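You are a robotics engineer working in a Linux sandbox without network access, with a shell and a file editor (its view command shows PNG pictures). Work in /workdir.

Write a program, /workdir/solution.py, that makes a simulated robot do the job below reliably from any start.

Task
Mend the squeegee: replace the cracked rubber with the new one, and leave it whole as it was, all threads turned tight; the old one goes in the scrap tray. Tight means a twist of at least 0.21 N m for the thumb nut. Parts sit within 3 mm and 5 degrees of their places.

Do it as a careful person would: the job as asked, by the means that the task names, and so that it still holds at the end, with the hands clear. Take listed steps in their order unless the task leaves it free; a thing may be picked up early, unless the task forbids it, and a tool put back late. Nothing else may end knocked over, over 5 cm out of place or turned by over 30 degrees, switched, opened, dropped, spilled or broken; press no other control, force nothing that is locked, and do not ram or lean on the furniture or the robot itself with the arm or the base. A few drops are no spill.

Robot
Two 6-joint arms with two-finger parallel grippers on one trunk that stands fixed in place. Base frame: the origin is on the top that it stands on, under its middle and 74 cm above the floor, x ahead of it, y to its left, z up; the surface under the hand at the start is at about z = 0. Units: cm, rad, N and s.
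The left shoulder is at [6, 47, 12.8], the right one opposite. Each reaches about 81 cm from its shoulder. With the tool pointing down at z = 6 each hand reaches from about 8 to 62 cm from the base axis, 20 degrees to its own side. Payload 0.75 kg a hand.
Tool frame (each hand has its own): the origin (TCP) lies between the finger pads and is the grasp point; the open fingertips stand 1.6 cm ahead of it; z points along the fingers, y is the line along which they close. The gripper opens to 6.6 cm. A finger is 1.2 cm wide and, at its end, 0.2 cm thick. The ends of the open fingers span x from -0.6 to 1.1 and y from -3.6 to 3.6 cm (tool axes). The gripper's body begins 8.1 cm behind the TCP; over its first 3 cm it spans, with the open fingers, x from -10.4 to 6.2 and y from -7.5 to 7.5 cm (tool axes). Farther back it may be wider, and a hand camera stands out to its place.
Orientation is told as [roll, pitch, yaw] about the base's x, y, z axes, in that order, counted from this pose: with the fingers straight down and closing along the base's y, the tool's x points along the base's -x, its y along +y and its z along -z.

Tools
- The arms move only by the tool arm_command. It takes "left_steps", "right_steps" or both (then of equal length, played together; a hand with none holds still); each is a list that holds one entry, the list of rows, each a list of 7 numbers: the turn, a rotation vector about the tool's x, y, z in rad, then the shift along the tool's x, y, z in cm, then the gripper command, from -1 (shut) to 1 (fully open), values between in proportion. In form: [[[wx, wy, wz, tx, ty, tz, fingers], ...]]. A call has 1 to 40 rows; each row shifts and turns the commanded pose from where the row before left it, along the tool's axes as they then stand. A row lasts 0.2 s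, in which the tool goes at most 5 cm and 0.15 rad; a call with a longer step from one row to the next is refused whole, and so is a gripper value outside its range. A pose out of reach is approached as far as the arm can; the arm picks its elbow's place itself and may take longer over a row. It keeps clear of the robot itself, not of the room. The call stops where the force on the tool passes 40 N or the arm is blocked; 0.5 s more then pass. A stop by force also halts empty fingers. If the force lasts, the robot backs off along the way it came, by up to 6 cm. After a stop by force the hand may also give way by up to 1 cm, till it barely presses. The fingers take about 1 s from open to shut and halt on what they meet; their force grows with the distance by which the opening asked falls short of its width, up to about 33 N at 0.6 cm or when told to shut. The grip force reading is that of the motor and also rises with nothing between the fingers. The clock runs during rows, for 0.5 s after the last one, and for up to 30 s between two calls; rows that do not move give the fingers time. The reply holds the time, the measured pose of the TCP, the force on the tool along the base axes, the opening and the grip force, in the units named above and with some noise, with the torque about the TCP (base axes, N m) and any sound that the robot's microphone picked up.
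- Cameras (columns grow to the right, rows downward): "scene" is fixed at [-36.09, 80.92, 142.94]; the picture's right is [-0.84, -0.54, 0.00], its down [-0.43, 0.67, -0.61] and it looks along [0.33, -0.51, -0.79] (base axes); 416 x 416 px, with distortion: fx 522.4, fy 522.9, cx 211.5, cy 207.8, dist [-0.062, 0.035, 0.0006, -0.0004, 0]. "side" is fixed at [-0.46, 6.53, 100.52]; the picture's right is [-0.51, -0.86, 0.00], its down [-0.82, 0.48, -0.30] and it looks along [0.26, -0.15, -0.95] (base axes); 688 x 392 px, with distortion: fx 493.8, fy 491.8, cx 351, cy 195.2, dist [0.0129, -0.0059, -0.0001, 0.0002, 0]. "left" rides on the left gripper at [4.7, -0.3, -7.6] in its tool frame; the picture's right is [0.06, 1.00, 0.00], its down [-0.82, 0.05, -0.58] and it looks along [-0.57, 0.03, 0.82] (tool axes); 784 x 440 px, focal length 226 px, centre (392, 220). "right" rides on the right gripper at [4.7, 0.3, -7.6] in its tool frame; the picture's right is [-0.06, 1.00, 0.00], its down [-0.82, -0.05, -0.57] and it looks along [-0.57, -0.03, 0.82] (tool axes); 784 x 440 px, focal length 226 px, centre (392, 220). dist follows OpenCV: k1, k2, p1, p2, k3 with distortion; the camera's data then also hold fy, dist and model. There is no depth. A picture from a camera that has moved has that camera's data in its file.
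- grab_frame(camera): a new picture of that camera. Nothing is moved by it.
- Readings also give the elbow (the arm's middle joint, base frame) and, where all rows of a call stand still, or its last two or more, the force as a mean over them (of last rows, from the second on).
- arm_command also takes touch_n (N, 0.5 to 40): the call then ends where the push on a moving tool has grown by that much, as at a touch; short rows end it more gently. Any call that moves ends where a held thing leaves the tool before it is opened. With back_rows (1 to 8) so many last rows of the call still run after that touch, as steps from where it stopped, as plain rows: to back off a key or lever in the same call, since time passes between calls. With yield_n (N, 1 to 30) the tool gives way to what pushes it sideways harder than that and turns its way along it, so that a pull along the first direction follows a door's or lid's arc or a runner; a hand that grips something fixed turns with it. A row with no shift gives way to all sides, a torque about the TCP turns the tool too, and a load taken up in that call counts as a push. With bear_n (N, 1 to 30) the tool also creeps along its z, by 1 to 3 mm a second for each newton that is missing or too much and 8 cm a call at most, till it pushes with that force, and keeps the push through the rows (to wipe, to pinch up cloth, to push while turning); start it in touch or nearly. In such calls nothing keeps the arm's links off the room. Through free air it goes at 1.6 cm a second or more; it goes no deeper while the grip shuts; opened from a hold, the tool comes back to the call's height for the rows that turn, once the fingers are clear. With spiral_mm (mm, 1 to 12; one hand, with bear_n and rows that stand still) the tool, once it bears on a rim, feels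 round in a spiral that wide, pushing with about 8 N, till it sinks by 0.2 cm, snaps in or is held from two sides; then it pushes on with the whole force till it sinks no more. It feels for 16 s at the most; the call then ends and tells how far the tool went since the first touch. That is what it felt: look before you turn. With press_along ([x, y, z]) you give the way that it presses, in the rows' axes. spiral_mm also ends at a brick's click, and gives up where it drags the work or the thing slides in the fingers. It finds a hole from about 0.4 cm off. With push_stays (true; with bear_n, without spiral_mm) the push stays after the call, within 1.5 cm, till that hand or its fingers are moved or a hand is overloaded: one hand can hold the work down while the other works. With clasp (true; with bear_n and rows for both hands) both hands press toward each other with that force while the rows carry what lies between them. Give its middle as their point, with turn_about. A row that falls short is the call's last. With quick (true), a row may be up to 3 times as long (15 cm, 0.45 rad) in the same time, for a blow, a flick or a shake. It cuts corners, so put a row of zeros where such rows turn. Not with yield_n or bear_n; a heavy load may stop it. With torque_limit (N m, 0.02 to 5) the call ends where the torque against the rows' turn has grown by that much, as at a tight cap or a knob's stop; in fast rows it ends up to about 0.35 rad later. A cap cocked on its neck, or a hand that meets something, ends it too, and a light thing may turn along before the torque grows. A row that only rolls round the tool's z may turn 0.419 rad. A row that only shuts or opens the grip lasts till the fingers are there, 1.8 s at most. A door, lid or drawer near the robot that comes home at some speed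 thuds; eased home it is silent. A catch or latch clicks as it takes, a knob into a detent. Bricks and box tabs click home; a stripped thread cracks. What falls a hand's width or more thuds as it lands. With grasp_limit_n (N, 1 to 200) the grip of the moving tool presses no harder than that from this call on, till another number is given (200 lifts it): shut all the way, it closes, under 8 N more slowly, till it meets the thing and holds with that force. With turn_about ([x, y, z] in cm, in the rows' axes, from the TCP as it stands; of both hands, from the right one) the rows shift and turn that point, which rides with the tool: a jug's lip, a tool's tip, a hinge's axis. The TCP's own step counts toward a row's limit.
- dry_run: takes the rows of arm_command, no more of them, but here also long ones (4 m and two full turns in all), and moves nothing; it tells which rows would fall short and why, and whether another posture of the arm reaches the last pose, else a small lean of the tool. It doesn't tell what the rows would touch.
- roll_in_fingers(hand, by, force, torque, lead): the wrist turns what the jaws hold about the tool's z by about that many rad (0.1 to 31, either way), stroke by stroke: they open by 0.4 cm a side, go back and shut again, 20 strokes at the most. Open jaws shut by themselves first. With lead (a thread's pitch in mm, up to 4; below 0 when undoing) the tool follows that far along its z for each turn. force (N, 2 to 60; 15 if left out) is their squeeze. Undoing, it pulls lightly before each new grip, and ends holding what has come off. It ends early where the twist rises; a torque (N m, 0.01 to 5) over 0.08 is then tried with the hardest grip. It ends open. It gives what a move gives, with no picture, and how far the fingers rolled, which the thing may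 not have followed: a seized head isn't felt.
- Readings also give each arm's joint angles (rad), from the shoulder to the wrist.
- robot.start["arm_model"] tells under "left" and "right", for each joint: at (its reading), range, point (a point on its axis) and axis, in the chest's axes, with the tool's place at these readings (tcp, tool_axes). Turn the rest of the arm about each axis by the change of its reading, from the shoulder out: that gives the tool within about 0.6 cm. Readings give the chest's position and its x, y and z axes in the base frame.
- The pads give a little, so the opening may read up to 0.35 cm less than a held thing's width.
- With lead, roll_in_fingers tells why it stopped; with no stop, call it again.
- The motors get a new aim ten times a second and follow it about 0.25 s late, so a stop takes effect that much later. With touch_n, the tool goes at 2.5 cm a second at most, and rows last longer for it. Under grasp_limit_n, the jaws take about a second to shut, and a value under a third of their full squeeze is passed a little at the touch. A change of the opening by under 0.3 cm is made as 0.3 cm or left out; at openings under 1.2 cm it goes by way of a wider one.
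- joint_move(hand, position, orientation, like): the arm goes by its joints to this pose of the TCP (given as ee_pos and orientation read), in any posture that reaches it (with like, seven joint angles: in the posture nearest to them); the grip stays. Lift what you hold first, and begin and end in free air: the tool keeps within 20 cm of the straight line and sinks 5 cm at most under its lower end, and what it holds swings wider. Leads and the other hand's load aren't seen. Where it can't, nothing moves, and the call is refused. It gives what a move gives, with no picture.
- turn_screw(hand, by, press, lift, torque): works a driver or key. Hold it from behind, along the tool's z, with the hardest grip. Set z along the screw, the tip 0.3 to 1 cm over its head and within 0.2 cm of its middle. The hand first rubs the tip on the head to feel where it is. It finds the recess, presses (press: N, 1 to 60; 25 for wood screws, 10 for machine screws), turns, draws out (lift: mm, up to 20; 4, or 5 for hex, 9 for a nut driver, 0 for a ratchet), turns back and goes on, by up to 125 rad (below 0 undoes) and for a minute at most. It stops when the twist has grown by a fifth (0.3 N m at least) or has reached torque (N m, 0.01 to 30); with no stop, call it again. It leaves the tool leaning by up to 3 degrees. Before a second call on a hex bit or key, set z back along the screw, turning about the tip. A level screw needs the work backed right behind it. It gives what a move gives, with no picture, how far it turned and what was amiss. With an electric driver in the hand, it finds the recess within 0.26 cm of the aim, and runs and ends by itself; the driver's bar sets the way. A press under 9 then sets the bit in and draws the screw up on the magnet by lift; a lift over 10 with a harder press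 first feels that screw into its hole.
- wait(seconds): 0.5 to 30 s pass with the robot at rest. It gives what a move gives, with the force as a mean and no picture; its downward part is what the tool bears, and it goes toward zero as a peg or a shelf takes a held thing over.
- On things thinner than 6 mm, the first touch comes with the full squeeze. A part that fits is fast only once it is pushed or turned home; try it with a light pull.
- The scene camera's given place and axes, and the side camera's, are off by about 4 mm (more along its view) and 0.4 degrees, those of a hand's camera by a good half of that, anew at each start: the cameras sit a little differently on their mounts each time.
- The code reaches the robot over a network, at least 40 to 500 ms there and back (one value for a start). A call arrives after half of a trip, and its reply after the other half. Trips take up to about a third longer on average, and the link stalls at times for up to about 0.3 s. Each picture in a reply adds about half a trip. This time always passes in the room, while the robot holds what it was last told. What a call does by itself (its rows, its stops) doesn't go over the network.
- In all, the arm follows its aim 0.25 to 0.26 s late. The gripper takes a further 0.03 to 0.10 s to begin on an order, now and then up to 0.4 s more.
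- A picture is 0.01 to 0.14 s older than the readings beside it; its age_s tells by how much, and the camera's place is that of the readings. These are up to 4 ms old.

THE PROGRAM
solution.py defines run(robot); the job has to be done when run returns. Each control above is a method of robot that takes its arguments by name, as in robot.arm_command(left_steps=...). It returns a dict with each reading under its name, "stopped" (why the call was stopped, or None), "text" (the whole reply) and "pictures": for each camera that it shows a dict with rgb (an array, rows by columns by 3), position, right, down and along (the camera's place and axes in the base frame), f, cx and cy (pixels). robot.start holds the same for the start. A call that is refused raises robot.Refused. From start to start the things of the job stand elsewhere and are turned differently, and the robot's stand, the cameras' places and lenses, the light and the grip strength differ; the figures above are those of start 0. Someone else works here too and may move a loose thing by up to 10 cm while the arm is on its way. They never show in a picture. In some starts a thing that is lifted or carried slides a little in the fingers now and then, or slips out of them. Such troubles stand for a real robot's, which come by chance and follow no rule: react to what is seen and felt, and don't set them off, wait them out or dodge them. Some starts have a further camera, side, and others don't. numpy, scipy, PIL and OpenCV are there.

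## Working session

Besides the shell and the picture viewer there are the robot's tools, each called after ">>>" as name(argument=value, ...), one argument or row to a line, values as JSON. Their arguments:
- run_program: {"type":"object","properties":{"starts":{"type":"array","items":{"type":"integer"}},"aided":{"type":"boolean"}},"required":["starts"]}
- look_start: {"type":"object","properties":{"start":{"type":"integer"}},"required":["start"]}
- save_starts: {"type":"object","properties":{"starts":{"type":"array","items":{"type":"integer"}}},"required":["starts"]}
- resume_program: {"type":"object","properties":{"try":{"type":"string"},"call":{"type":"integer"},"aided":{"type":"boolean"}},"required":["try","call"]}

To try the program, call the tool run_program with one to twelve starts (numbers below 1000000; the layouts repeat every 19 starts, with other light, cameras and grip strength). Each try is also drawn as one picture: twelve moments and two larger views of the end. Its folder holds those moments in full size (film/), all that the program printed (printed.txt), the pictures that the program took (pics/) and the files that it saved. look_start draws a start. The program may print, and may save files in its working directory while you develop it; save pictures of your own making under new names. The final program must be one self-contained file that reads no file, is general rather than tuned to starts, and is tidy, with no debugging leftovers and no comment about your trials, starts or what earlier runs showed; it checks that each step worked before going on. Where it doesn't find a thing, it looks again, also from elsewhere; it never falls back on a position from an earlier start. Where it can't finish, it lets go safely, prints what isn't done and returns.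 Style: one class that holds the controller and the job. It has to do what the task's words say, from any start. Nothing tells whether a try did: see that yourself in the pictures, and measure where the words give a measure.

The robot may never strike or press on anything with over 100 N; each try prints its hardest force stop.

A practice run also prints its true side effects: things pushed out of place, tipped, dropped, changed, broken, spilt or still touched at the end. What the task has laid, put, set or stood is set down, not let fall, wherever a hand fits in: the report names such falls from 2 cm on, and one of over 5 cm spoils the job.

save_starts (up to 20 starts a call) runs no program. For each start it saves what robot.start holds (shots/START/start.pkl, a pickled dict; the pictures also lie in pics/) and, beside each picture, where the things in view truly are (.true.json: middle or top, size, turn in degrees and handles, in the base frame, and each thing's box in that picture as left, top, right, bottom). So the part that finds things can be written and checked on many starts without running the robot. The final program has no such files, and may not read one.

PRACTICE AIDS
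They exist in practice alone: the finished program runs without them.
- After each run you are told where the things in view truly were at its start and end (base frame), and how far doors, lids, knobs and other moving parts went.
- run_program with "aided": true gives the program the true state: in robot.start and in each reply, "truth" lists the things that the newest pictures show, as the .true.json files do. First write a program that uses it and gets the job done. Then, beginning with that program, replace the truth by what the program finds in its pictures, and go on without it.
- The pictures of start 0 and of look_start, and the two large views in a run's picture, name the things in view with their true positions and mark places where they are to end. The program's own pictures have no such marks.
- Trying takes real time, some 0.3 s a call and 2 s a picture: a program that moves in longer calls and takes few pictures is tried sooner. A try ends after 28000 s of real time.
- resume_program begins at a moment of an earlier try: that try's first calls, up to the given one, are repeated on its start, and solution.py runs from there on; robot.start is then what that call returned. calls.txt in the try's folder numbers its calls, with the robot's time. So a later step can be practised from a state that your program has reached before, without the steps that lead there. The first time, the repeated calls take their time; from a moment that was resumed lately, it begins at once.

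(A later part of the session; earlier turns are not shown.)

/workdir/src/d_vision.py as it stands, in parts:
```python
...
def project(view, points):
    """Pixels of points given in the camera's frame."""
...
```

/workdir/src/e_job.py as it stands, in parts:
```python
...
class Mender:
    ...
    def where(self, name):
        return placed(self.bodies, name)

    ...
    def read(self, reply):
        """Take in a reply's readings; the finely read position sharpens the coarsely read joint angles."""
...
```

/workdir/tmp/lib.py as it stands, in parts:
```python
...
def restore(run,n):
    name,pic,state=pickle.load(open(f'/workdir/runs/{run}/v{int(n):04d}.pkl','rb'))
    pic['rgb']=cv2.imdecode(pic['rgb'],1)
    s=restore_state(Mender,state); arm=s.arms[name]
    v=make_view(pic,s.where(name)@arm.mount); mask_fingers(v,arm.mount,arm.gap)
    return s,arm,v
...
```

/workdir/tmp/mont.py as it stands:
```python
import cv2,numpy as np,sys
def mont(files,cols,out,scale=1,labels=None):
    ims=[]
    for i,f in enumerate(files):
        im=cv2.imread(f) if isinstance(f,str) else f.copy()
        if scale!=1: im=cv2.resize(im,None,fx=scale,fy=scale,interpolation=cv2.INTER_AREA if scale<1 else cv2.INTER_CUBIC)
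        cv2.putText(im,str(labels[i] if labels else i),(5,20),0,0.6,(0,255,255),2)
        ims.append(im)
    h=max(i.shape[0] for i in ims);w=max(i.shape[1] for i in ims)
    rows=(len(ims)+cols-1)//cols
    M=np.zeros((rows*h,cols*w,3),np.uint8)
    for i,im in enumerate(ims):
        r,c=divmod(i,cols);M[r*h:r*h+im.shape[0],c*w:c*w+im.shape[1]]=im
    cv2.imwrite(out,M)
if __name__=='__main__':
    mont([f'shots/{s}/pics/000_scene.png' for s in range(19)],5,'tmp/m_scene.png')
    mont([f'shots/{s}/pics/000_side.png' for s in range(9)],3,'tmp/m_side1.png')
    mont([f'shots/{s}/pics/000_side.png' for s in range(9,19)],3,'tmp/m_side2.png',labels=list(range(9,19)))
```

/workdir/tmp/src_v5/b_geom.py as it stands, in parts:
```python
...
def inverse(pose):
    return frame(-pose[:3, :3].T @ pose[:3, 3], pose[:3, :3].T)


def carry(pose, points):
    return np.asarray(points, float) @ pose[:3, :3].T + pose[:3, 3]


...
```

```bash
cd /workdir; tail -n +301 src/e_job.py
```

```text
        for _ in range(4):
            if self.miss(arm, pose) > within:
                self.move(arm, pose, pace)

    def rise(self, arm):
        here = self.where(arm.name)
        if here[2, 3] < TRAVEL_HEIGHT - 0.8:
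            self.move(arm, downward((*here[:2, 3], TRAVEL_HEIGHT), heading(here)), 1.5)

    def travel(self, arm, pose):
        """Go to a pose, or above it if it lies low, over the parts and with the other arm out of the way."""
        self.park(next(other for other in self.arms.values() if other is not arm))
        self.rise(arm)
        self.move(arm, self.near(arm, raised(pose, max(TRAVEL_HEIGHT - pose[2, 3], 0))), detour=True)

    def park(self, arm):
        rest = downward((arm.shoulder[0] + 24, arm.shoulder[1], 24), 0.0)
        if self.miss(arm, rest) > 5:
            self.rise(arm)
            self.move(arm, rest, detour=True)

    def press(self, arm, depth):
        """Bear down by aiming that far under the tool."""
        goal = self.angles_for(arm, raised(self.where(arm.name), -depth), arm.angles)
        if goal is None:
            raise Trouble(f"the {arm.name} arm can't bear down here")
        change = goal - arm.angles
        self.send(arm, [goal + np.sign(change) * arm.play * (abs(change) > 0.1 * abs(change).max())] * 3)

    def set_gap(self, arm, gap):
        arm.grip = float(np.clip(2 * gap / FULL_GAP - 1, -1, 1))
        self.send(arm, [arm.aim] * 3)

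    def open_for(self, arm, name):
        self.set_gap(arm, SHAPES[name].width + 1.1)

    @staticmethod
    def grips(arm, name):
        return -0.6 < arm.gap - SHAPES[name].width < 0.25

    def shut_on(self, arm, name):
        self.set_gap(arm, 0.0)
        self.loosen(self.root(name), 0.15)
        if not self.grips(arm, name):
            raise Trouble(f"the fingers missed the {LABELS[name]}")

    def let_go(self, arm, name):
        self.send(arm, [arm.angles] * 2)
        self.open_for(arm, name)

    # ------------------------------------------------------------ looking

    def fixed_views(self):
        pictures = [self.robot.grab_frame(camera=camera)["pictures"][camera] for camera in self.fixed_cameras]
        return [make_view(picture, camera_pose(picture)) for picture in pictures]

    def view_from(self, arm):
        """A new picture from a hand; what was known of the arm's error has aged since the last one."""
        picture, own = self.robot.grab_frame(camera=arm.name)["pictures"][arm.name], self.slots[arm.name]
        arm.error[9:] = 0.0
        self.forget(slice(own.start + 9, own.stop), ARM_REST)
        self.doubt[own, own] += np.diag(np.r_[ARM_DRIFT, np.zeros(6)] ** 2)
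        self.bodies[arm.name].pose = self.tool_at(arm, arm.angles)
        view = make_view(picture, self.where(arm.name) @ arm.mount)
        mask_fingers(view, arm.mount, arm.gap)
        return view

    def stage(self, arm, root):
        """Copies of a hand, its camera, what it holds, and a part with all that lies on it."""
        bodies = {name: Record(**vars(body)) for name, body in self.bodies.items() if self.root(name) in (root, arm.name)}
        return {**bodies, "camera": Record(shape=None, pose=arm.mount, parent=arm.name)}

    def match(self, arm, view, root, guess=None):
        """Fit the hand, what it holds, and a part with all that lies on it to a view. Nothing is taken over yet.

        A guess (shape, pose, spread) replaces what was known of the part.
        """
        bodies = self.stage(arm, root)
        parts = [name for name in SHAPES if name in bodies]
        doubt, lens = self.doubt.copy(), np.zeros((6 + 6 * len(parts), len(self.doubt)))
        lens[:6, self.slots[arm.name]] = np.c_[forward(arm.chain, arm.angles + arm.error[:6])[1],
                                               np.r_[bodies[arm.name].pose[:3, :3].T, np.zeros((3, 3))], np.eye(6)]
        expected = {arm.name: bodies[arm.name].pose}
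        for i, name in enumerate(parts, 1):
            slot, body = self.slots[name], bodies[name]
            lens[6 * i:6 * i + 6, slot] = np.eye(6)
            if name == root and guess is not None:
                body.shape, body.pose, body.spread = guess
            elif body.parent == "handle":
                body.pose = raised(SEATS[name], (body.pose[2, 3] - CLAMP_TOP) * (name in NUTS))
            expected[name] = body.rest if body.parent == arm.name else body.pose
            if name == root and guess is None:
                doubt[slot, slot] += np.diag((0.05 * body.spread) ** 2)
            else:
                doubt[slot, :], doubt[:, slot] = 0.0, 0.0
                doubt[slot, slot] = np.diag(body.spread ** 2)
        fit = fit_scene(view, bodies, expected, lens @ doubt @ lens.T)
        if fit:
            fit.lens, fit.parts, fit.before = lens, parts, doubt
        return fit

    def accept(self, arm, fit):
        """Take a fit over: a Kalman update of both arms' errors and of the parts' poses."""
        prior = fit.lens @ fit.before @ fit.lens.T
        gain = np.linalg.solve(prior, fit.lens @ fit.before).T
        change, doubt = gain @ fit.steps, fit.before - gain @ (prior - fit.doubt) @ gain.T
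        self.doubt = (doubt + doubt.T) / 2
        for name, each in self.arms.items():
            each.error += change[self.slots[name]]
            each.shoulder = each.chain.points[1] + each.error[6:9]
            self.bodies[name].pose = self.tool_at(each, each.angles)
        arm.error[9:] += untwist(inverse(self.where(arm.name)) @ fit.bodies[arm.name].pose)
        for name in SHAPES:
            self.bodies[name].pose = self.bodies[name].pose @ twist(change[self.slots[name]])
        for name in [arm.name] + fit.parts:
            self.bodies[name] = fit.bodies[name]

    def shows(self, arm, *names, root=None):
        """Correct, from a new picture, parts that should be nearly where they are thought to be. Tells if they are."""
        fit = self.match(arm, self.view_from(arm), root or self.root(names[0]))
        if min(agreement(fit, name) for name in names) < AGREED:
            return False
        self.accept(arm, fit)
        return True

    def track(self, arm, *names, root=None):
        if not self.shows(arm, *names, root=root):
            raise Trouble(f"the {LABELS[names[0]]} doesn't show where it should be")

    def patches(self, name):
        """What a part looks like from above, as patches for `search`."""
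        if name != "handle":
            return [(SHAPES[name].paint, SHAPES[name].top, *SHAPES[name].box)]
        rubbers = [SHAPES[rubber].paint for rubber in ("old", "new") if self.on(rubber) == "handle"]
        ends, edge = (-LENGTH / 2, LENGTH / 2), STRIP_WIDTH / 2
        return ([("brown", 2.0, *ends, edge if rubbers else PLATE_FRONT, RIDGE_BACK)]
                + [(paint, 1.8, *ends, RUBBER_FRONT, -edge if self.on("strip") == "handle" else edge) for paint in rubbers])

    def locate(self, view, name, allowed, lift=0.0):
        """Where in the allowed cells a part shows best if it lies that far above the top, and how well."""
        if not allowed.any():
            return None, 0.0
        others = [carry(self.where(other), SHAPES[other].edges["point"]) for other in SHAPES if self.on(other) in HANDS]
        others += [carry(self.where(twin), SHAPES[twin].edges["point"] * (2, 2, 1)) for twin in NUTS
                   if name in NUTS and twin != name and twin not in self.missing]
        view = blanked(view, others + ([] if self.board is None else [carry(self.board, board_rim(1.0))]))
        if name == "strip":
            return search_holes(view, STRIP_THICK + lift, allowed)
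        return search(view, [(paint, height + lift, *box) for paint, height, *box in self.patches(name)], allowed)

    def guesses(self, view, name, lift):
        """The shapes and poses that a part may have near its last place, going by its colours; the least changed come first."""
        known = self.where(name)
        guess, score = self.locate(view, name, np.linalg.norm(CELLS - known[:2, 3], axis=-1) < 14, lift)
        if score < 0.15:
            return []
        if name in NUTS:
            forms = sorted(TIPPED_NUTS, key=lambda form: form.tipped != self.tipped(name))
            return [(form, flat(*guess[:2, 3], lift, yaw_of(known) + turn)) for form in forms for turn in ([0] if form.round else TURNS)]
        ways = [guess @ flat(0, 0, lift), guess @ flat(0, sum(self.footprint(name)[2:]), lift, np.pi)]
        ways.sort(key=lambda way: abs(wrap(yaw_of(way) - yaw_of(known))))
        return [(SHAPES[name], way) for way in ways[:1 if name in ("tray", "strip") else 2]]

    def sight(self, arm, name):
        """Find a loose part in a new picture, even if it lies some way off or, after a fall, on something else."""
        view = self.view_from(arm)
        fits = [self.match(arm, view, name)]
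        fits += [self.match(arm, view, name, (*guess, LYING)) for guess in self.guesses(view, name, 0.0)]
        for lift in (0.8, 2.0, 3.2, 4.4) if name in self.fallen else ():
            if max(agreement(fit, name) for fit in fits) < 0.85:
                tried = [self.match(arm, view, name, (*guess, ASKEW)) for guess in self.guesses(view, name, lift)]
                fits += [fit for fit in tried if fit and fit.bodies[name].pose[2, 3] > -0.2]
        fit = fits[np.argmax([agreement(fit, name) - 0.03 * min(rank, 3) for rank, fit in enumerate(fits)])]
        if agreement(fit, name) < AGREED:
            return False
        self.accept(arm, fit)
        arm.knows.add(name)
        return True

    def survey(self):
        """Clear the fixed cameras' view, and find the leaflet, which the hands must not touch."""
        for arm in self.arms.values():
            self.park(arm)
        views = self.fixed_views()
        board, score = search_board(views)
        if score > 0.35:
            self.board = board
        return views

    def overviews(self, places):
        """Ever more laborious sets of views of the top, at last from high over each of these places."""
        yield self.fixed_views()
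        yield self.survey()
        for place in places:
            arm = min(self.arms.values(), key=lambda arm: np.linalg.norm(place - arm.shoulder[:2]))
            self.travel(arm, downward((*place, LOOKOUT_HEIGHT), self.bearing(arm, *place)))
            yield [self.view_from(arm)]

    def leads(self, name):
        """Places where a part may lie: where it was last, then where it shows in ever new views."""
        last = [self.where(name)] * (name in self.seen)
        yield from last
        for views in self.overviews([pose[:2, 3] for pose in last] + LOOKOUTS):
            found = [self.locate(view, name, WORKSPACE & in_range(view)) for view in views]
            guess, score = max(found, key=lambda result: result[1])
            if score > 0.35:
                yield guess

    def hover(self, arm, name, yaw):
        """Go to where the camera overlooks a part."""
        box = self.footprint(name)
        middle = carry(self.where(name), (0, (box[2] + box[3]) / 2, 0))
        self.travel(arm, downward((*middle[:2], HOVER_HEIGHT), yaw) @ frame((1.5, 0, 0)))

    def vantage(self, name):
        """The arm and heading that overlook a part most easily, across its length."""
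        pose = self.where(name)
        return max(((arm, yaw_of(pose) + turn) for arm in self.arms.values() for turn in (np.pi / 2, -np.pi / 2)),
                   key=lambda way: self.ease(way[0], *pose[:2, 3], HOVER_HEIGHT, way[1]))

    def find(self, name):
        last = self.where(name)
        for guess in self.leads(name):
            self.assume(name, None, guess)
            self.loosen(name, 1.5)
            arm, yaw = self.vantage(name)
            self.hover(arm, name, yaw)
            if self.sight(arm, name):
                self.missing.remove(name)
                self.seen.add(name)
                return self.settle(name)
        self.assume(name, None, last)
        raise Trouble(f"the {LABELS[name]} can't be found")

    def settle(self, name):
        """Note a part that has fallen onto its own seat as lying there."""
        if name in self.fallen and not self.tipped(name):
            ends = np.array([(0, 0, 0)] if name in NUTS else [(x, 0, 0) for x in (-LENGTH / 2, LENGTH / 2)])
            off = abs(carry(inverse(self.where("handle") @ SEATS[name]) @ self.where(name), ends) - ends).max(0)
            if (off < (0.6, 0.6, 1.2 if name in NUTS else 0.35)).all():
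                self.assume(name, "handle", raised(SEATS[name], off[2] * (name in NUTS)))
                self.fallen.remove(name)

    def miss_part(self, name):
        self.missing.append(name)
        for arm in self.arms.values():
            arm.knows.discard(name)
        raise Trouble(f"the {LABELS[name]} isn't where it was")
```

```bash
cd /workdir; head -250 src/f_job.py
```

```text
    # ------------------------------------------------------------ planning

    def grip_pose(self, name, yaw):
        """The tool's pose for gripping a part in its middle, with a heading as near to `yaw` as it allows."""
        part, form = self.where(name), self.bodies[name].shape
        turn = yaw - yaw_of(part)
        return part @ downward((0, 0, TIP + form.tips), turn if form.round else turn - wrap(turn, np.pi))

    def goals(self, name):
        """The poses in which a part may end."""
        if name == "old":
            return [self.where("tray") @ flat(0, 0, TRAY_FLOOR, turn) for turn in (0, np.pi)]
        return [self.where("handle") @ SEATS[name] @ flat(yaw=turn) for turn in (TURNS if name in NUTS else [0])]

    def strain(self, arm, tool):
        """A cost for working near the limits of an arm's reach."""
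        return shortfall(self.ease_at(arm, tool), EASY, 0.3)

    def effort(self, arm, tool):
        """A small cost that prefers, of equally easy ways, the one nearest to where a hand is."""
        roll = wrap(self.bearing(arm, *tool[:2, 3]) - heading(tool))
        return 0.01 * np.linalg.norm(tool[:2, 3] - self.where(arm.name)[:2, 3]) + 0.1 * abs(roll - arm.side * arm.angles[5])

    def hindrance(self, name, tool):
        """A cost for fingers that would come down on another part, and for each like grip that has failed."""
        across = SHAPES[name].width / 2 + np.array([0.4, 1.0])
        tips = carry(tool, list(product((-0.7, 0.9), np.r_[across, -across], [TIP - 0.1])))
        hit = any((carry(inverse(self.where(other)), tips) @ solid.normals.T < solid.offsets).all(1).any()
                  for other in SHAPES if other != name for solid in SHAPES[other].solids if not solid.hollow)
        alike = [np.linalg.norm(untwist(inverse(tool) @ failed) * [1, 1, 1, 3, 3, 3]) < 2 for failed in self.failed_grips]
        return 30 * hit + 6 * sum(alike)

    def plan(self, name, goals):
        """The easiest way to take a part, and whether that grip gets it to a goal without setting it down."""
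        part, ways = self.where(name), []
        turns, shifts = TURNS if self.bodies[name].shape.round else (0, np.pi), [0] if name in NUTS else (0, -3, 3, -6, 6)
        for arm, turn, shift in product(self.arms.values(), turns, shifts):
            tool = self.grip_pose(name, yaw_of(part) + turn) @ frame((shift, 0, 0))
            start = self.strain(arm, tool) + self.effort(arm, tool) + self.hindrance(name, tool) + abs(shift)
            end = min((self.strain(arm, goal @ inverse(part) @ tool) for goal in goals), default=0.0)
            ways.append(Record(arm=arm, tool=tool, start=start, end=end + abs(shift) * bool(goals)))
        by_halves = min(way.end for way in ways) + 8
        way = min(ways, key=lambda way: way.start + min(way.end, by_halves))
        return way, way.end < by_halves

    def room_map(self):
        """For each cell of the top: its distance from the known things and from any others that show."""
        cells = np.dstack([CELLS, np.zeros(CELLS.shape[:2])])
        gaps = [box_distance(carry(inverse(self.where(name)), cells), self.footprint(name)) - 10 * (name in self.missing)
                for name in SHAPES if self.on(name) is None and name in self.seen]
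        gaps += [np.linalg.norm(CELLS - (x, y), axis=-1) - radius for x, y, radius in POSTS]
        if self.board is not None:
            gaps.append(box_distance(carry(inverse(self.board), cells), (-BOARD_WIDTH / 2, BOARD_WIDTH / 2, 0, BOARD_DEPTH)) - 4.0)
        room = np.min(gaps, axis=0)
        strange = np.any([not_bare(view) for view in self.fixed_views()], axis=0) & (room > 4)
        strange = cv2.morphologyEx(strange.astype(np.uint8), cv2.MORPH_OPEN, np.ones((4, 4), np.uint8))
        return np.minimum(room, cv2.distanceTransform(1 - strange, cv2.DIST_L2, 5) * CELL).astype(np.float32)

    def free_spot(self, arm, name, goals):
        """A free place on the top for the held part, from which it can be taken on to one of the goals."""
        room, part, tool = self.room_map(), self.where(name), self.where(arm.name)
        turn, best, (x, y) = heading(tool) - yaw_of(part), (np.inf, None), CELLS[::2, ::2].transpose(2, 0, 1)
        half = int(LENGTH / 2 / CELL) + 1
        around = np.stack(np.meshgrid(*[np.arange(-half, half + 1) * CELL] * 2, [0.0], indexing="ij"), -1)[:, :, 0]
        ends = [(max(self.ease(other, *carry(goal, (0, 0, TIP)), yaw_of(goal) + flip) for goal in goals), other, flip)
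                for other in self.arms.values() for flip in (0, np.pi) if goals] or [(EASY, arm, turn)]
        onward = [(other, flip) for end, other, flip in ends if end >= min(max(end[0] for end in ends), ENOUGH)]
        shared = np.max([np.hypot(x - each.shoulder[0], y - each.shoulder[1]) for each in self.arms.values()], axis=0) < ARM_SPAN + 2
        general = 0.1 * np.hypot(x - part[0, 3], y - part[1, 3]) + np.maximum(12 - x, 0) + 1.5 * shared
        for change in np.arange(-12, 12) * np.pi / 12:
            yaw = yaw_of(part) + change
            covered = (box_distance(carry(flat(yaw=-yaw), around), SHAPES[name].box) < 0.1).astype(np.uint8)
            dx, dy, _ = carry(flat(yaw=change), tool[:3, 3] - part[:3, 3])
            ease = np.minimum(self.ease(arm, x + dx, y + dy, TIP, yaw + turn),
                              np.max([self.ease(other, x, y, TIP, yaw + flip) for other, flip in onward], axis=0))
            cost = general + 0.5 * abs(change) + shortfall(cv2.erode(room, covered)[::2, ::2], 4.0, 1.5) + shortfall(ease, EASY, 1.2) / 2
            cell = np.unravel_index(cost.argmin(), cost.shape)
            best = min(best, (cost[cell], flat(x[cell], y[cell], yaw=yaw)), key=lambda spot: spot[0])
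        return best[1]

    def tipping_spot(self, arm):
        """A free place on the top for a nut, with room for the hand to lean both ways across the arm."""
        (x, y), here = CELLS[::2, ::2].transpose(2, 0, 1), self.where(arm.name)
        yaw = self.bearing(arm, x, y) + np.pi / 2
        steps = np.arange(-15, 19, 3.0)[:, None, None]
        xs, ys = x + steps * np.cos(yaw), y + steps * np.sin(yaw)
        room = sample(self.room_map(), np.stack([ys - CELLS[0, 0, 1], xs - CELLS[0, 0, 0]], -1) / CELL).min(0)
        cost = (shortfall(room, 8.0, 5.0) + shortfall(self.ease(arm, xs, ys, TIP, yaw).min(0), 2 * EASY, 1.2)
                + 0.1 * np.hypot(x - here[0, 3], y - here[1, 3]) + np.maximum(12 - xs.min(0), 0))
        cell = np.unravel_index(cost.argmin(), cost.shape)
        return flat(x[cell], y[cell], yaw=yaw[cell])

    # ------------------------------------------------------------ taking and putting

    def overlook(self, arm, name, yaw):
        """Look at a part from above; if it has been moved, the plan has to be made anew."""
        root, before, tipped = self.root(name), self.where(name), self.tipped(name)
        self.hover(arm, root, yaw)
        if not self.sight(arm, root):
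            self.miss_part(root)
        if np.linalg.norm(self.where(name)[:2, 3] - before[:2, 3]) > 4 or self.tipped(name) != tipped:
            raise Trouble(f"the {LABELS[root]} has been moved")

    def approach(self, arm, name, yaw, offset=np.eye(4)):
        """Bring the open fingers round a part, with that offset from the plain grip."""
        self.open_for(arm, name)
        self.overlook(arm, name, yaw)
        self.travel(arm, self.grip_pose(name, yaw) @ offset)
        for height in (3.5, 0.0):
            self.reach(arm, raised(self.grip_pose(name, yaw) @ offset, height), 0.25)
            self.track(arm, name)
        self.reach(arm, self.grip_pose(name, yaw) @ offset, 0.15)
        if self.miss(arm, self.grip_pose(name, yaw) @ offset) > 0.5:
            raise Trouble(f"the fingers don't get round the {LABELS[name]}")

    def take(self, arm, name, tool):
        root, yaw = self.root(name), heading(tool)
        self.failed_grips.append(tool)
        self.approach(arm, name, yaw, inverse(self.grip_pose(name, yaw)) @ tool)
        self.shut_on(arm, name)
        self.failed_grips.pop()
        self.hold(arm, name)
        self.move(arm, raised(self.where(arm.name), STUD_TOP + 1.0 - self.where(name)[2, 3]), 0.7)
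        self.loosen(root, 0.3)
        self.check_hold(arm, name)

    def hold(self, arm, name):
        if self.bodies[name].shape.round:
            self.bodies[name].pose = self.bodies[name].pose @ flat(yaw=heading(self.where(arm.name)) - yaw_of(self.where(name)))
        self.hand_over(name, arm.name)
        self.fallen.discard(name)
        if name in ("old", "new"):
            self.bodies[name].shape = rubber(SHAPES[name].paint, min(arm.gap + 0.05, RUBBER_WIDTH))

    def check_hold(self, arm, name):
        if not self.grips(arm, name):
            raise Trouble(f"the {LABELS[name]} has slipped out")
        self.shows(arm, name)

    def tool_for(self, name, pose):
        """The tool's pose that puts the held part at this pose."""
        return pose @ inverse(self.bodies[name].pose)

    def set_down(self, arm, name, pose, parent=None):
        self.travel(arm, self.tool_for(name, pose))
        self.check_hold(arm, name)
        self.reach(arm, self.tool_for(name, raised(pose, 1.2)), 0.3)
        self.move(arm, self.tool_for(name, raised(pose, -0.1)), 0.5, touching=True)
        self.let_go(arm, name)
        lying = flat(*self.where(name)[:2, 3], pose[2, 3], yaw_of(self.where(name)))
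        self.assume(name, parent, inverse(self.where(parent)) @ lying if parent else lying)
        self.seen.add(name)
        self.rise(arm)
        self.check_place(arm, name)

    def check_place(self, arm, name):
        if not self.shows(arm, name):
            self.lose(name)
            raise Trouble(f"the {LABELS[name]} doesn't lie where it was put")

    def set_aside(self, arm, name, goals=()):
        needs_room = name in NUTS and (self.tipped(name) or self.bodies[name].pose[2, 2] > -0.9)
        self.set_down(arm, name, self.tipping_spot(arm) if needs_room else self.free_spot(arm, name, goals))

    def peek(self, arm, name, root, goal):
        """With a part in the hand, look past it at where it is to go."""
        tool, view = self.tool_for(name, raised(goal, STUD_TOP + 2.5 - goal[2, 3])), self.view_from(arm)

        def merit(pose):
            bodies = self.stage(arm, root)
            bodies[arm.name].pose = pose
            edges = outline(view, bodies)
            along, across = (((edges.owner != name) & (edges.lengthwise == way)).sum() for way in (True, False))
            return min(along, 25) + min(across, 80) - 4 * np.linalg.norm(pose[:2, 3] - tool[:2, 3])

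        shifts = [(2.0, 0.0, 0.0)] if name in NUTS else product((4.0, 7.0), (-7.0, -4.0, 4.0, 7.0), [0.0])
        self.travel(arm, max((self.near(arm, tool @ frame(shift)) for shift in shifts), key=merit))
        self.check_hold(arm, name)
        if not self.sight(arm, root):
            self.miss_part(root)

    def easiest_goal(self, arm, name):
        tools = [self.tool_for(name, goal) for goal in self.goals(name)]
        return int(np.argmin([self.strain(arm, tool) + self.effort(arm, tool) for tool in tools]))

    def lay_in_tray(self, arm, name):
        choice = self.easiest_goal(arm, name)
        self.peek(arm, name, "tray", self.goals(name)[choice])
        self.set_down(arm, name, self.goals(name)[choice], "tray")

    def is_under(self, arm, name, height):
        """Look whether the held part has got under that height at its studs."""
        self.loosen("handle", 0.1)
        self.track(arm, name, root="handle")
        holes = [(0, 0, 0)] if name in NUTS else [(x, 0, 0) for x in (-STUD_X, STUD_X)]
        return carry(inverse(self.where("handle")) @ self.where(name), holes)[:, 2].max() < height

    def sinks(self, arm, name, at):
        """Lower the held part over the studs; if it lands on their tops, feel round for its holes."""
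        for height in (STUD_TOP - 0.55, STUD_TOP - 0.9):
            self.move(arm, at(height), 0.25, touching=True)
            if not self.is_under(arm, name, height + 0.3):
                before = self.where(arm.name)
                self.play_rows(arm, [np.zeros(6)] * 3, arm.aim, bear_n=4, spiral_mm=4)
                dragged = (self.where(arm.name) - before)[:2, 3]
                if np.linalg.norm(dragged) > 0.4:
                    self.bodies["handle"].pose = flat(*dragged) @ self.where("handle")
                self.loosen("handle", 0.3)
                return self.is_under(arm, name, STUD_TOP - 0.6)
        return True

    def slip_on(self, arm, name):
        """Line the held part's holes up with the studs, lower it over them, and let it go on its seat."""
        choice = self.easiest_goal(arm, name)

        def at(height):
            goal = self.goals(name)[choice]
            return self.tool_for(name, raised(goal, height - goal[2, 3]))

        for _ in range(2):
            self.peek(arm, name, "handle", self.goals(name)[choice])
            self.travel(arm, at(STUD_TOP))
            self.reach(arm, at(STUD_TOP + 0.8), 0.2)
            for _ in range(5):
                self.track(arm, "handle", name)
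                if self.miss(arm, at(STUD_TOP + 0.3)) < 0.07:
                    break
                self.reach(arm, at(STUD_TOP + 0.3), 0.06)
            if self.sinks(arm, name, at):
                break
        else:
            raise Trouble(f"the {LABELS[name]} doesn't go over the studs")
        height = THREAD_TOP if name in NUTS else SEATS[name][2, 3]
        self.move(arm, raised(self.where(arm.name), height - 0.05 - self.where(name)[2, 3]), 0.5, touching=True)
        self.let_go(arm, name)
        self.assume(name, "handle", raised(SEATS[name], height - SEATS[name][2, 3]))
        self.loosen("handle", 0.3)
        self.rise(arm)
        self.check_place(arm, name)

    def take_off(self, name):
        way, _ = self.plan(name, [])
        self.take(way.arm, name, way.tool)
        self.set_aside(way.arm, name)
        return way.arm

    def deliver(self, name):
        """Take a part to where it belongs, or half way if no arm reaches both places."""
        place = "tray" if name == "old" else "handle"
```

```bash
cd /workdir; tail -n +251 src/f_job.py; cat tmp/dbg.py
```

```text
        way, direct = self.plan(name, self.goals(name))
        while direct and place not in way.arm.knows:
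            self.overlook(way.arm, place, self.bearing(way.arm, *self.where(place)[:2, 3]))
            way, direct = self.plan(name, self.goals(name))
        self.take(way.arm, name, way.tool)
        if not direct:
            self.set_aside(way.arm, name, self.goals(name))
        elif name == "old":
            self.lay_in_tray(way.arm, name)
        else:
            self.slip_on(way.arm, name)

    # ------------------------------------------------------------ the thumb nuts

    def turn_over(self, nut):
        """Take a toppled nut to where there is room, and tip it back onto its collar by quarter turns."""
        arm = self.take_off(nut)
        while self.tipped(nut):
            spot = self.where(nut)
            self.take(arm, nut, self.grip_pose(nut, yaw_of(spot)) @ LEANING)
            held, next_form = self.bodies[nut], TIPPED_NUTS[self.tipped(nut) - 1]
            held.pose = held.rest = held.pose @ held.shape.lie @ inverse(next_form.lie)
            held.shape = next_form
            self.set_down(arm, nut, spot)
        self.overlook(arm, nut, heading(self.where(arm.name)))

    def stroke_range(self, nut):
        """The arm that turns a nut best, and the wrist angles between which its hand is clear of the posts."""
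        (x, y, z), ways = self.where(nut)[:3, 3], []
        rolls = np.linspace(-ROLL_RANGE, ROLL_RANGE, 58)
        for arm in self.arms.values():
            bearing = self.bearing(arm, x, y)
            gaps = self.clearance(arm, x, y, z + TIP, bearing - rolls)
            clear = gaps >= min(0.0, np.median(gaps))
            runs = np.split(np.arange(len(rolls)), np.flatnonzero(np.diff(clear)) + 1)
            run = max(runs, key=lambda run: clear[run].sum())
            stretch = np.linalg.norm(np.array([x, y, z + TIP + WRIST]) - arm.shoulder)
            score = min(ARM_SPAN - stretch, EASY) * 2 + np.ptp(rolls[run]) - self.effort(arm, downward((x, y, z), bearing))
            ways.append((score, arm, rolls[run[0]], rolls[run[-1]]))
        return max(ways, key=lambda way: way[0])[1:]

    def heading_for(self, arm, nut, roll):
        return self.bearing(arm, *self.where(nut)[:2, 3]) - roll - arm.side * arm.error[5]

    def regrip(self, arm, nut, roll):
        """Let the nut go, roll the wrist back to this angle, and centre the fingers on the nut again."""
        self.let_go(arm, nut)
        self.roll_to(arm, roll)
        self.loosen("handle", 0.3)
        self.track(arm, nut, "handle")
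        self.reach(arm, self.grip_pose(nut, heading(self.where(arm.name))), 0.13)

    def height_of(self, nut):
        return self.bodies[nut].pose[2, 3]

    def unscrew(self, nut):
        """Turn a nut off its stud and set it aside. Bearing down keeps the handle from turning with it."""
        arm, low, high = self.stroke_range(nut)
        self.approach(arm, nut, self.heading_for(arm, nut, high))
        self.tightenings[nut] = 0
        expected, loose = 0.0, self.height_of(nut) > CLAMP_TOP + 0.1
        for _ in range(15 + int(60 / (high - low))):
            expected, yaw = max(expected, self.height_of(nut)), yaw_of(self.where("handle"))
            self.shut_on(arm, nut)
            self.press(arm, 0.35 if loose else 0.9)
            if loose:
                self.roll_to(arm, low)
                expected += (high - low) * PITCH / (2 * np.pi)
            else:
                self.roll_to(arm, high - 0.7, 0.1)
            if expected > THREAD_TOP + 0.07 and self.comes_off(arm, nut):
                return self.set_aside(arm, nut)
            self.regrip(arm, nut, high)
            loose = abs(wrap(yaw_of(self.where("handle")) - yaw)) < 0.2
        raise Trouble(f"the {LABELS[nut]} doesn't come off")

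    def comes_off(self, arm, nut):
        """Lift the gripped nut a little; if the handle comes along, go back down."""
        tool, on_stud = self.where(arm.name), self.bodies[nut].pose
        self.hold(arm, nut)
        self.move(arm, raised(tool, 0.8), 0.4, touching=True)
        self.loosen("handle", 0.3)
        fit = self.match(arm, self.view_from(arm), "handle")
        if min(agreement(fit, nut), agreement(fit, "handle")) > AGREED:
            if (inverse(placed(fit.bodies, "handle")) @ placed(fit.bodies, nut))[2, 3] > on_stud[2, 3] + 0.35:
                self.accept(arm, fit)
                self.move(arm, raised(self.where(arm.name), 1.2), 0.5)
                return True
        self.move(arm, tool, 0.4, touching=True)
        self.assume(nut, "handle", on_stud)
        return False

    def screw_down(self, nut):
        """Run a nut down its stud and turn it tight."""
        arm, low, high = self.stroke_range(nut)
        self.approach(arm, nut, self.heading_for(arm, nut, low))
        seated, first = self.tightenings[nut] > 0, self.height_of(nut) - CLAMP_TOP
        for strokes in range(15 + int(60 / (high - low))):
            left = self.height_of(nut) - CLAMP_TOP
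            if left < -0.3:
                self.lose(nut)
                raise Trouble(f"the {LABELS[nut]} is upside down")
            if left > max(0.25, first + 0.3 - strokes * (high - low) * PITCH / (2 * np.pi)):
                self.unscrew(nut)
                raise Trouble(f"the {LABELS[nut]} didn't run down its stud")
            self.shut_on(arm, nut)
            if seated:
                if self.nip_up(arm, high):
                    self.tightenings[nut] += 1
                    self.let_go(arm, nut)
                    self.loosen("handle", 0.5)
                    return self.rise(arm)
                seated = False
            else:
                self.press(arm, 0.25)
                stopped = self.roll_to(arm, high, 0.41 if left > 0.2 else 0.15, torque_limit=0.15)
                seated = stopped is not None and left < 0.25
                if not stopped and left > 0.2:
                    arm.drags.append(arm.twist)
            self.regrip(arm, nut, low)
        raise Trouble(f"the {LABELS[nut]} doesn't get tight")

    def nip_up(self, arm, high):
        """Turn on in small steps till the twist, beyond the wrist's own drag, has three times been over the mark."""
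        drag, over = np.mean(arm.drags) if arm.drags else 0.15, 0
        self.press(arm, 0.5)
        for _ in range(16):
            if arm.side * arm.aim[5] > high:
                break
            self.send(arm, [arm.aim + np.r_[np.zeros(5), arm.side * 0.05]] * 2)
            over = over + 1 if arm.twist - drag > TIGHT else 0
            if over == 3:
                return True
        return False

    # ------------------------------------------------------------ the whole job

    def inspect(self, root):
        """Have a last look at the squeegee or the tray, and at each part that belongs there."""
        arm, yaw = self.vantage(root)
        self.set_gap(arm, FULL_GAP)
        self.overlook(arm, root, yaw)
        for name in SHAPES:
            if self.on(name) == root:
                self.track(arm, name)
                if name in NUTS and self.height_of(name) > CLAMP_TOP + 0.15:
                    self.tightenings[name] = 1
                    raise Trouble(f"the {LABELS[name]} stands too high")
        self.unchecked.remove(root)

    def steps_left(self):
        """What remains to be done, in order, as (words, step, part)."""
        steps = [("find", self.find, name) for name in self.missing]
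        steps += [("turn over", self.turn_over, nut) for nut in NUTS if self.tipped(nut)]
        steps += [("pick up", self.take_off, name) for name in sorted(self.fallen)]
        if self.on("new") != "handle":
            steps += [("unscrew", self.unscrew, nut) for nut in NUTS if self.on(nut) == "handle"]
            steps += [("take off", self.take_off, "strip")] * (self.on("strip") == "handle")
        steps += [("scrap", self.deliver, "old")] * (self.on("old") != "tray")
        for name in ("new", "strip", *NUTS):
            if self.on(name) != "handle" or self.on("new") != "handle":
                steps.append(("fit", self.deliver, name))
            if name in NUTS and self.tightenings[name] == 0:
                steps.append(("screw down", self.screw_down, name))
        steps += [("tighten again", self.screw_down, nut) for nut in NUTS if self.tightenings[nut] < 2]
        return steps + [("check", self.inspect, root) for root in self.unchecked]

    def recover(self):
        """After trouble: free the hands, and note what they have dropped."""
        for arm in self.arms.values():
            name = self.held_by(arm)
            if name and self.grips(arm, name):
                self.rise(arm)
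                self.set_aside(arm, name)
                continue
            if name:
                self.lose(name)
            if arm.grip == -1:
                self.set_gap(arm, arm.gap + 1.1)
            self.rise(arm)

    def attempt(self, step, *arguments):
        try:
            step(*arguments)
        except (Trouble, self.robot.Refused) as trouble:
            print(f"Trouble: {trouble}.")
            return False
        return True

    def run(self):
        tried = []
        self.attempt(self.survey)
        while self.steps_left() and tried.count(self.steps_left()[0]) < 6:
            tried.append(self.steps_left()[0])
            if not self.attempt(*tried[-1][1:]) and not any(self.attempt(self.recover) for _ in range(3)):
                break
        for arm in self.arms.values():
            if self.held_by(arm):
                self.attempt(self.let_down, arm)
            self.attempt(self.park, arm)
        left = [f"{words} the {LABELS[name]}" for words, _, name in self.steps_left()]
        print("Not done: " + "; ".join(left) + "." if left else "The squeegee is mended.")

    def let_down(self, arm):
        """Lower what a hand still holds till it rests on whatever is under it, and let it go."""
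        name = self.held_by(arm)
        goal = self.angles_for(arm, raised(self.where(arm.name), -self.where(name)[2, 3]), arm.angles)
        self.send(arm, [arm.angles if goal is None else goal], touch_n=8)
        self.let_go(arm, name)
        self.lose(name)


def run(robot):
    Mender(robot).run()

import pickle, time, traceback
np.set_printoptions(precision=3, suppress=True, linewidth=200)
def log(*a):
    with open('log.txt', 'a') as f: print(*a, file=f)
def draw(view,fit,S=2):
    im=cv2.resize(np.clip(view.rgb,0,255).astype(np.uint8)[...,::-1],None,fx=S,fy=S,interpolation=cv2.INTER_CUBIC)
    m=cv2.resize(view.clear,None,fx=S,fy=S)<.5
    im[m]=im[m]*np.array([1,.7,.7])
    e=getattr(fit,'edges',None)
    if e is not None:
        for i,p in enumerate(e.pixel):
            cv2.circle(im,(int((p[0]+.5)*S*16-8),int((p[1]+.5)*S*16-8)),20,(255,255,0) if e.met[i] else (255,0,255),-1,cv2.LINE_AA,4)
    return im
class Spy:
    def __init__(s, robot, n=0):
        s.robot=robot; s.start=robot.start; s.Refused=robot.Refused; s.n=n; s.last=robot.start; s.pic=None; s.truth=None
    def __getattr__(s, name):
        f=getattr(s.robot,name)
        def call(**k):
            s.n+=1
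            r=f(**k)
            if name=='grab_frame':
                s.pic=r['pictures'][k['camera']]; s.truth=r.get('truth'); log(f'#{s.n} grab',k['camera']); return r
            if name=='dry_run': return r
            s.last=r
            h='left' if ('left_steps' in k or k.get('hand')=='left') else 'right'
            o={a:b for a,b in k.items() if not a.endswith('_steps')}
            extra=[l for l in r['text'].split('\n') if not l.startswith(('time','left','right','chest'))]
            log(f'#{s.n} t={r["time"]} {h[0]}',len(k[h+'_steps'][0]) if h+'_steps' in k else name,o or '','pos',r[h+'_ee_pos'],'q6',r[h+'_joint angles'][6],'F',r[h+'_contact_force'],'Tz',r[h+'_ft_torque'][2],'gap',r[h+'_finger_gap'],r[h+'_gripper_force'],'STOP' if r['stopped'] else '',r['stopped'] or '',extra or '')
            return r
        return call
def short(P):
    return np.r_[P[:3,3],np.degrees(Rotation.from_matrix(P[:3,:3]).as_euler('xyz'))].round(2).tolist()
def tally(fit,n):
    e=fit.edges; own=e.owner==n
    return '+'.join(f'{e.met[own&(e.lengthwise==w)].sum()}/{(own&(e.lengthwise==w)).sum()}' for w in (True,False))
def state_of(s):
    d={k:v for k,v in vars(s).items() if k!='robot'}
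    d['bodies']={n:Record(**{**vars(b),'shape':b.shape and 1+b.shape.tipped}) for n,b in s.bodies.items()}
    return pickle.dumps(d)
def restore_state(cls,data,robot=None):
    s=cls.__new__(cls); vars(s).update(pickle.loads(data)); s.robot=robot
    vars(s).setdefault('fallen',set()); vars(s).setdefault('board',None); vars(s).setdefault('failed_grips',[]); vars(s).setdefault('unchecked',['handle','tray'])
    for a in s.arms.values(): vars(a).setdefault('knows',set(SHAPES))
    for n,b in s.bodies.items():
        vars(b).setdefault('rest',b.pose)
        if n in NUTS: b.shape=TIPPED_NUTS[int(b.shape)-1]
        elif b.shape: b.shape=rubber(SHAPES[n].paint,min(s.arms[b.parent].gap+.05,5.5)) if n in ('old','new') and b.parent in HANDS else SHAPES[n]
    return s
class Debug(Mender):
    def view_from(s,arm):
        v=super().view_from(arm)
        pic=dict(s.robot.pic); pic['rgb']=cv2.imencode('.png',pic['rgb'],[cv2.IMWRITE_PNG_COMPRESSION,1])[1]
        pickle.dump((arm.name,pic,state_of(s)),open(f'v{s.robot.n:04d}.pkl','wb'))
        for t in s.robot.truth or []:
            if 'leaflet' not in t['name'] and 'centre' in t: log('      TRUE',t['name'],t.get('centre'),t.get('yaw'),t.get('tilt'),t.get('foot_top_z'))
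        return v
    def match(s,arm,view,root,guess=None):
        fit=super().match(arm,view,root,guess)
        if fit is None: log('   fit',root,'NONE'); return fit
        if root in NUTS and guess is not None and guess[0].tipped and agreement(fit,root)<.7: return fit
        log('   fit',root,f'guess{guess[0].tipped}' if guess is not None else '',{n:tally(fit,n) for n in fit.parts},'tool',fit.steps[:6].round(2))
        return fit
    def accept(s,arm,fit):
        super().accept(arm,fit)
        for n in fit.parts:
            if (fit.edges.owner==n).any():
                b=s.bodies[n]
                log('      ',n+'~'*b.shape.tipped,b.parent,short(b.pose),*(['on handle',short(inverse(s.where('handle'))@s.where(n))] if b.parent==arm.name and 'handle' in fit.parts else []))
    def move(s,arm,pose,*a,**k):
        super().move(arm,pose,*a,**k)
        m=untwist(inverse(pose)@s.where(arm.name))
        log('     to',pose[:3,3].round(2),'miss',(m[:3]*10).round(1),'mm',(m[3:]*1e3).round(0))
def _traced(name):
    f=getattr(Mender,name)
    def g(s,*a,**k):
        words=[getattr(x,'name',x) if not isinstance(x,(np.ndarray,list)) and not callable(x) else '..' for x in a]
        log(f'== {name}',*words,f'@{s.robot.n}')
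        if name in ('find','turn_over','unscrew','take_off','deliver','screw_down','recover','inspect'): open(f's{s.robot.n:04d}.pkl','wb').write(state_of(s))
        try: r=f(s,*a,**k)
        except Trouble as e:
            if not getattr(e,'told',0): log('!! TROUBLE in',name,e); e.told=1
            raise
        if name in ('free_spot','tipping_spot'): log('   ->',short(r))
        if name=='plan': log('   ->',r[0].arm.name,round(heading(r[0].tool),2),'cost',round(r[0].start,1),round(r[0].end,1),r[1])
        if name in ('sinks','stroke_range','sight','comes_off','nip_up'): log('   ->',[getattr(x,'name',x) for x in r] if isinstance(r,tuple) else r)
        return r
    setattr(Debug,name,g)
for _n in ('inspect','turn_over','tipping_spot','lose','find','unscrew','take_off','deliver','screw_down','recover','plan','free_spot','approach','set_down','peek','slip_on','stroke_range','sight','comes_off','nip_up','sinks'): _traced(_n)
def run(robot):
    if RESUME: restore_state(Debug,open(RESUME[0],'rb').read(),Spy(robot,RESUME[1])).run()
    else: Debug(Spy(robot)).run()
```

```bash
cd /workdir; cat tmp/cls.py; cat tmp/lib.py; cat tmp/raw.py; cat tmp/zoom.py; ls runs | tail -20; grep -nE "^!!|^== (unscrew|take_off|deliver|screw_down|inspect|lose|find|turn_over)" runs/026_start118/log.txt; grep -nE "^!!|^== (unscrew|take_off|deliver|screw_down|inspect|lose|find|turn_over)" runs/026_start102/log.txt
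```

```text
exec(open('/workdir/tmp/lib.py').read())
import re
from multiprocessing import Pool
def one(a):
    run,nut,n,tilt=a
    s,arm,v=restore(run,n)
    if s.on(nut) is not None: return ''
    t=time.time(); best={}
    for form,p in s.guesses(v,nut,0.0):
        f=s.match(arm,v,nut,(form,p,LYING)); best[form.tipped]=max(best.get(form.tipped,0),agreement(f,nut))
    return f'{run} {n} {nut} true {tilt} '+' '.join(f'{k}:{best[k]:.2f}' for k in sorted(best))+f' t{time.time()-t:.1f}'
jobs=[]
for run in sys.argv[1:]:
    L=open(f'/workdir/runs/{run}/log.txt').read()
    for nut,n,body in re.findall(r'== sight \w+ (nut\d) @\d+\n#(\d+) grab \w+\n((?:      TRUE.*\n)*)',L):
        jobs.append((run,nut,n,[l.split()[-3] for l in body.split('\n') if 'thumb' in l]))
for r in Pool(2).map(one,jobs): print(r)
import glob,pickle,sys,json,time
for _f in sorted(glob.glob('/workdir/src/*.py')): pass
exec(compile(''.join(open(_f).read() for _f in sorted(glob.glob('/workdir/src/*.py'))+['/workdir/tmp/dbg.py']),'all','exec'))
sys.path.insert(0,'/workdir/tmp')
from mont import mont
def log(*a): print(*a)
def reading(r,h): return frame(r[h+'_ee_pos'],Rotation.from_euler('xyz',r[h+'_orientation']).as_matrix()@POINTING_DOWN)
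def restore(run,n):
    name,pic,state=pickle.load(open(f'/workdir/runs/{run}/v{int(n):04d}.pkl','rb'))
    pic['rgb']=cv2.imdecode(pic['rgb'],1)
    s=restore_state(Mender,state); arm=s.arms[name]
    v=make_view(pic,s.where(name)@arm.mount); mask_fingers(v,arm.mount,arm.gap)
    return s,arm,v
def report(fit):
    if fit is None: print('none'); return
    for n in fit.parts:
        if (fit.edges.owner==n).any(): print('   ',n,fit.bodies[n].parent,tally(fit,n),short(fit.bodies[n].pose))
def truths(st):
    T={}
    for f in glob.glob(f'/workdir/shots/{st}/pics/*.true.json'):
        for t in json.load(open(f))['things']: T[t['name']]=t
    return T
exec(open('/workdir/tmp/lib.py').read())
ims=[]
for p in sys.argv[2:]:
    run=sys.argv[1]
    if '/' in p: run,p=p.split('/')
    name,pic,state=pickle.load(open(f'/workdir/runs/{run}/v{int(p):04d}.pkl','rb'))
    ims.append(cv2.imdecode(pic['rgb'],1)[...,::-1].copy())
mont(ims,2 if len(ims)>1 else 1,'/workdir/tmp/m1.png',1,labels=sys.argv[2:])
exec(open('/workdir/tmp/lib.py').read())
ims=[]
for p in sys.argv[2:]:
    run=sys.argv[1]
    if '/' in p: run,p=p.split('/')
    n,root=p.split(':') if ':' in p else (p,'handle')
    s,arm,v=restore(run,n)
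    fit=s.match(arm,v,s.root(root)); print(p); report(fit); im=draw(v,fit,6); ims.append(im[170*6:300*6,330*6:460*6])
mont(ims,2 if len(ims)>1 else 1,'/workdir/tmp/m1.png',0.8 if len(ims)>1 else 1,labels=sys.argv[2:])
018_start31
019_start31
020_start25
024_start7
025_start7
026_start100
026_start101
026_start102
026_start105
026_start106
026_start107
026_start108
026_start109
026_start110
026_start111
026_start116
026_start118
027_start24
027_start5
028_start5
7:== find tray @4
25:== find new @8
46:== find handle @13
71:== unscrew nut0 @18
338:== unscrew nut1 @101
604:== take_off strip @184
710:== deliver old @208
834:== deliver new @231
901:!! TROUBLE in peek the right arm was stopped (stopped in row 15 (right hand): the held thing left the tool; the commanded pose is now the measured one)
903:== lose new @245
905:== find new @246
924:== take_off new @248
1004:!! TROUBLE in set_down the right arm was stopped (stopped in row 8 (right hand): the held thing left the tool; the commanded pose is now the measured one)
1006:== lose new @265
1010:== find new @267
1027:== take_off new @269
1128:== deliver new @293
1316:== deliver strip @330
1512:== deliver nut0 @368
1560:!! TROUBLE in deliver the left arm was stopped (stopped in row 12 (left hand): the held thing left the tool; the commanded pose is now the measured one)
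1562:== lose nut0 @378
1566:== find nut0 @380
1586:== take_off nut0 @382
1687:== deliver nut0 @405
1753:!! TROUBLE in peek the left arm was stopped (stopped in row 8 (left hand): the held thing left the tool; the commanded pose is now the measured one)
1755:== lose nut0 @419
1757:== find nut0 @420
1770:== take_off nut0 @422
1848:== deliver nut0 @444
2023:== screw_down nut0 @473
2094:!! TROUBLE in screw_down the first thumb nut doesn't show where it should be
2098:== screw_down nut0 @489
2348:== deliver nut1 @595
2535:== screw_down nut1 @630
2823:== screw_down nut0 @735
2901:== screw_down nut1 @759
2972:== inspect handle @776
3053:== inspect tray @785
7:== find tray @4
25:== find new @8
46:== find handle @13
69:== unscrew nut0 @17
371:== unscrew nut1 @110
625:== take_off strip @192
728:== deliver old @214
856:== deliver new @239
1130:== deliver strip @289
1323:== deliver nut0 @325
1500:== screw_down nut0 @355
1722:== deliver nut1 @435
1770:!! TROUBLE in deliver the right arm was stopped (stopped in row 9 (right hand): the held thing left the tool; the commanded pose is now the measured one)
1772:== lose nut1 @445
1776:== find nut1 @447
1792:== take_off nut1 @449
1881:== deliver nut1 @471
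2078:== screw_down nut1 @510
2172:== screw_down nut0 @540
2244:== screw_down nut1 @558
2312:== inspect handle @574
2390:== inspect tray @581
```

```bash
cd /workdir; cat > tmp/nutzoom.py <<'E'
exec(open('/workdir/tmp/lib.py').read())
ims=[]
for p in sys.argv[1:]:
    run,n,name=p.split('/')
    s,arm,v=restore(run,n)
    c=project(v,carry(inverse(v.pose),carry(s.where(name),[(0,0,1.)])))[0].astype(int)
    _,pic,_=pickle.load(open(f'/workdir/runs/{run}/v{int(n):04d}.pkl','rb'))
    rgb=cv2.imdecode(pic['rgb'],1)[...,::-1]
    R=45
    im=cv2.getRectSubPix(rgb.copy(),(2*R,2*R),tuple(map(float,c)))
    ims.append(cv2.resize(im,None,fx=3.3,fy=3.3,interpolation=cv2.INTER_CUBIC))
mont(ims,4,'/workdir/tmp/m1.png',1,labels=[a[9:] for a in sys.argv[1:]])
E
sed -n 1776,1880p runs/026_start102/log.txt | grep grab; sed -n 1566,1686p runs/026_start118/log.txt | grep grab;  sed -n 1723,1769p runs/026_start102/log.txt | grep grab
```

```text
#449 grab right
#452 grab right
#455 grab right
#457 grab right
#460 grab right
#461 grab scene
#462 grab side
#465 grab right
#471 grab right
#382 grab left
#385 grab left
#388 grab left
#390 grab left
#394 grab left
#395 grab scene
#396 grab side
#399 grab left
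#405 grab left
#438 grab right
#441 grab right
#443 grab right
```

```bash
cd /workdir; python tmp/nutzoom.py 026_start102/{449,452,455,457}/nut1 026_start118/{382,385,388,390}/nut0 026_start102/{438,438,441,443}/nut1
```

```text
(no output)
```

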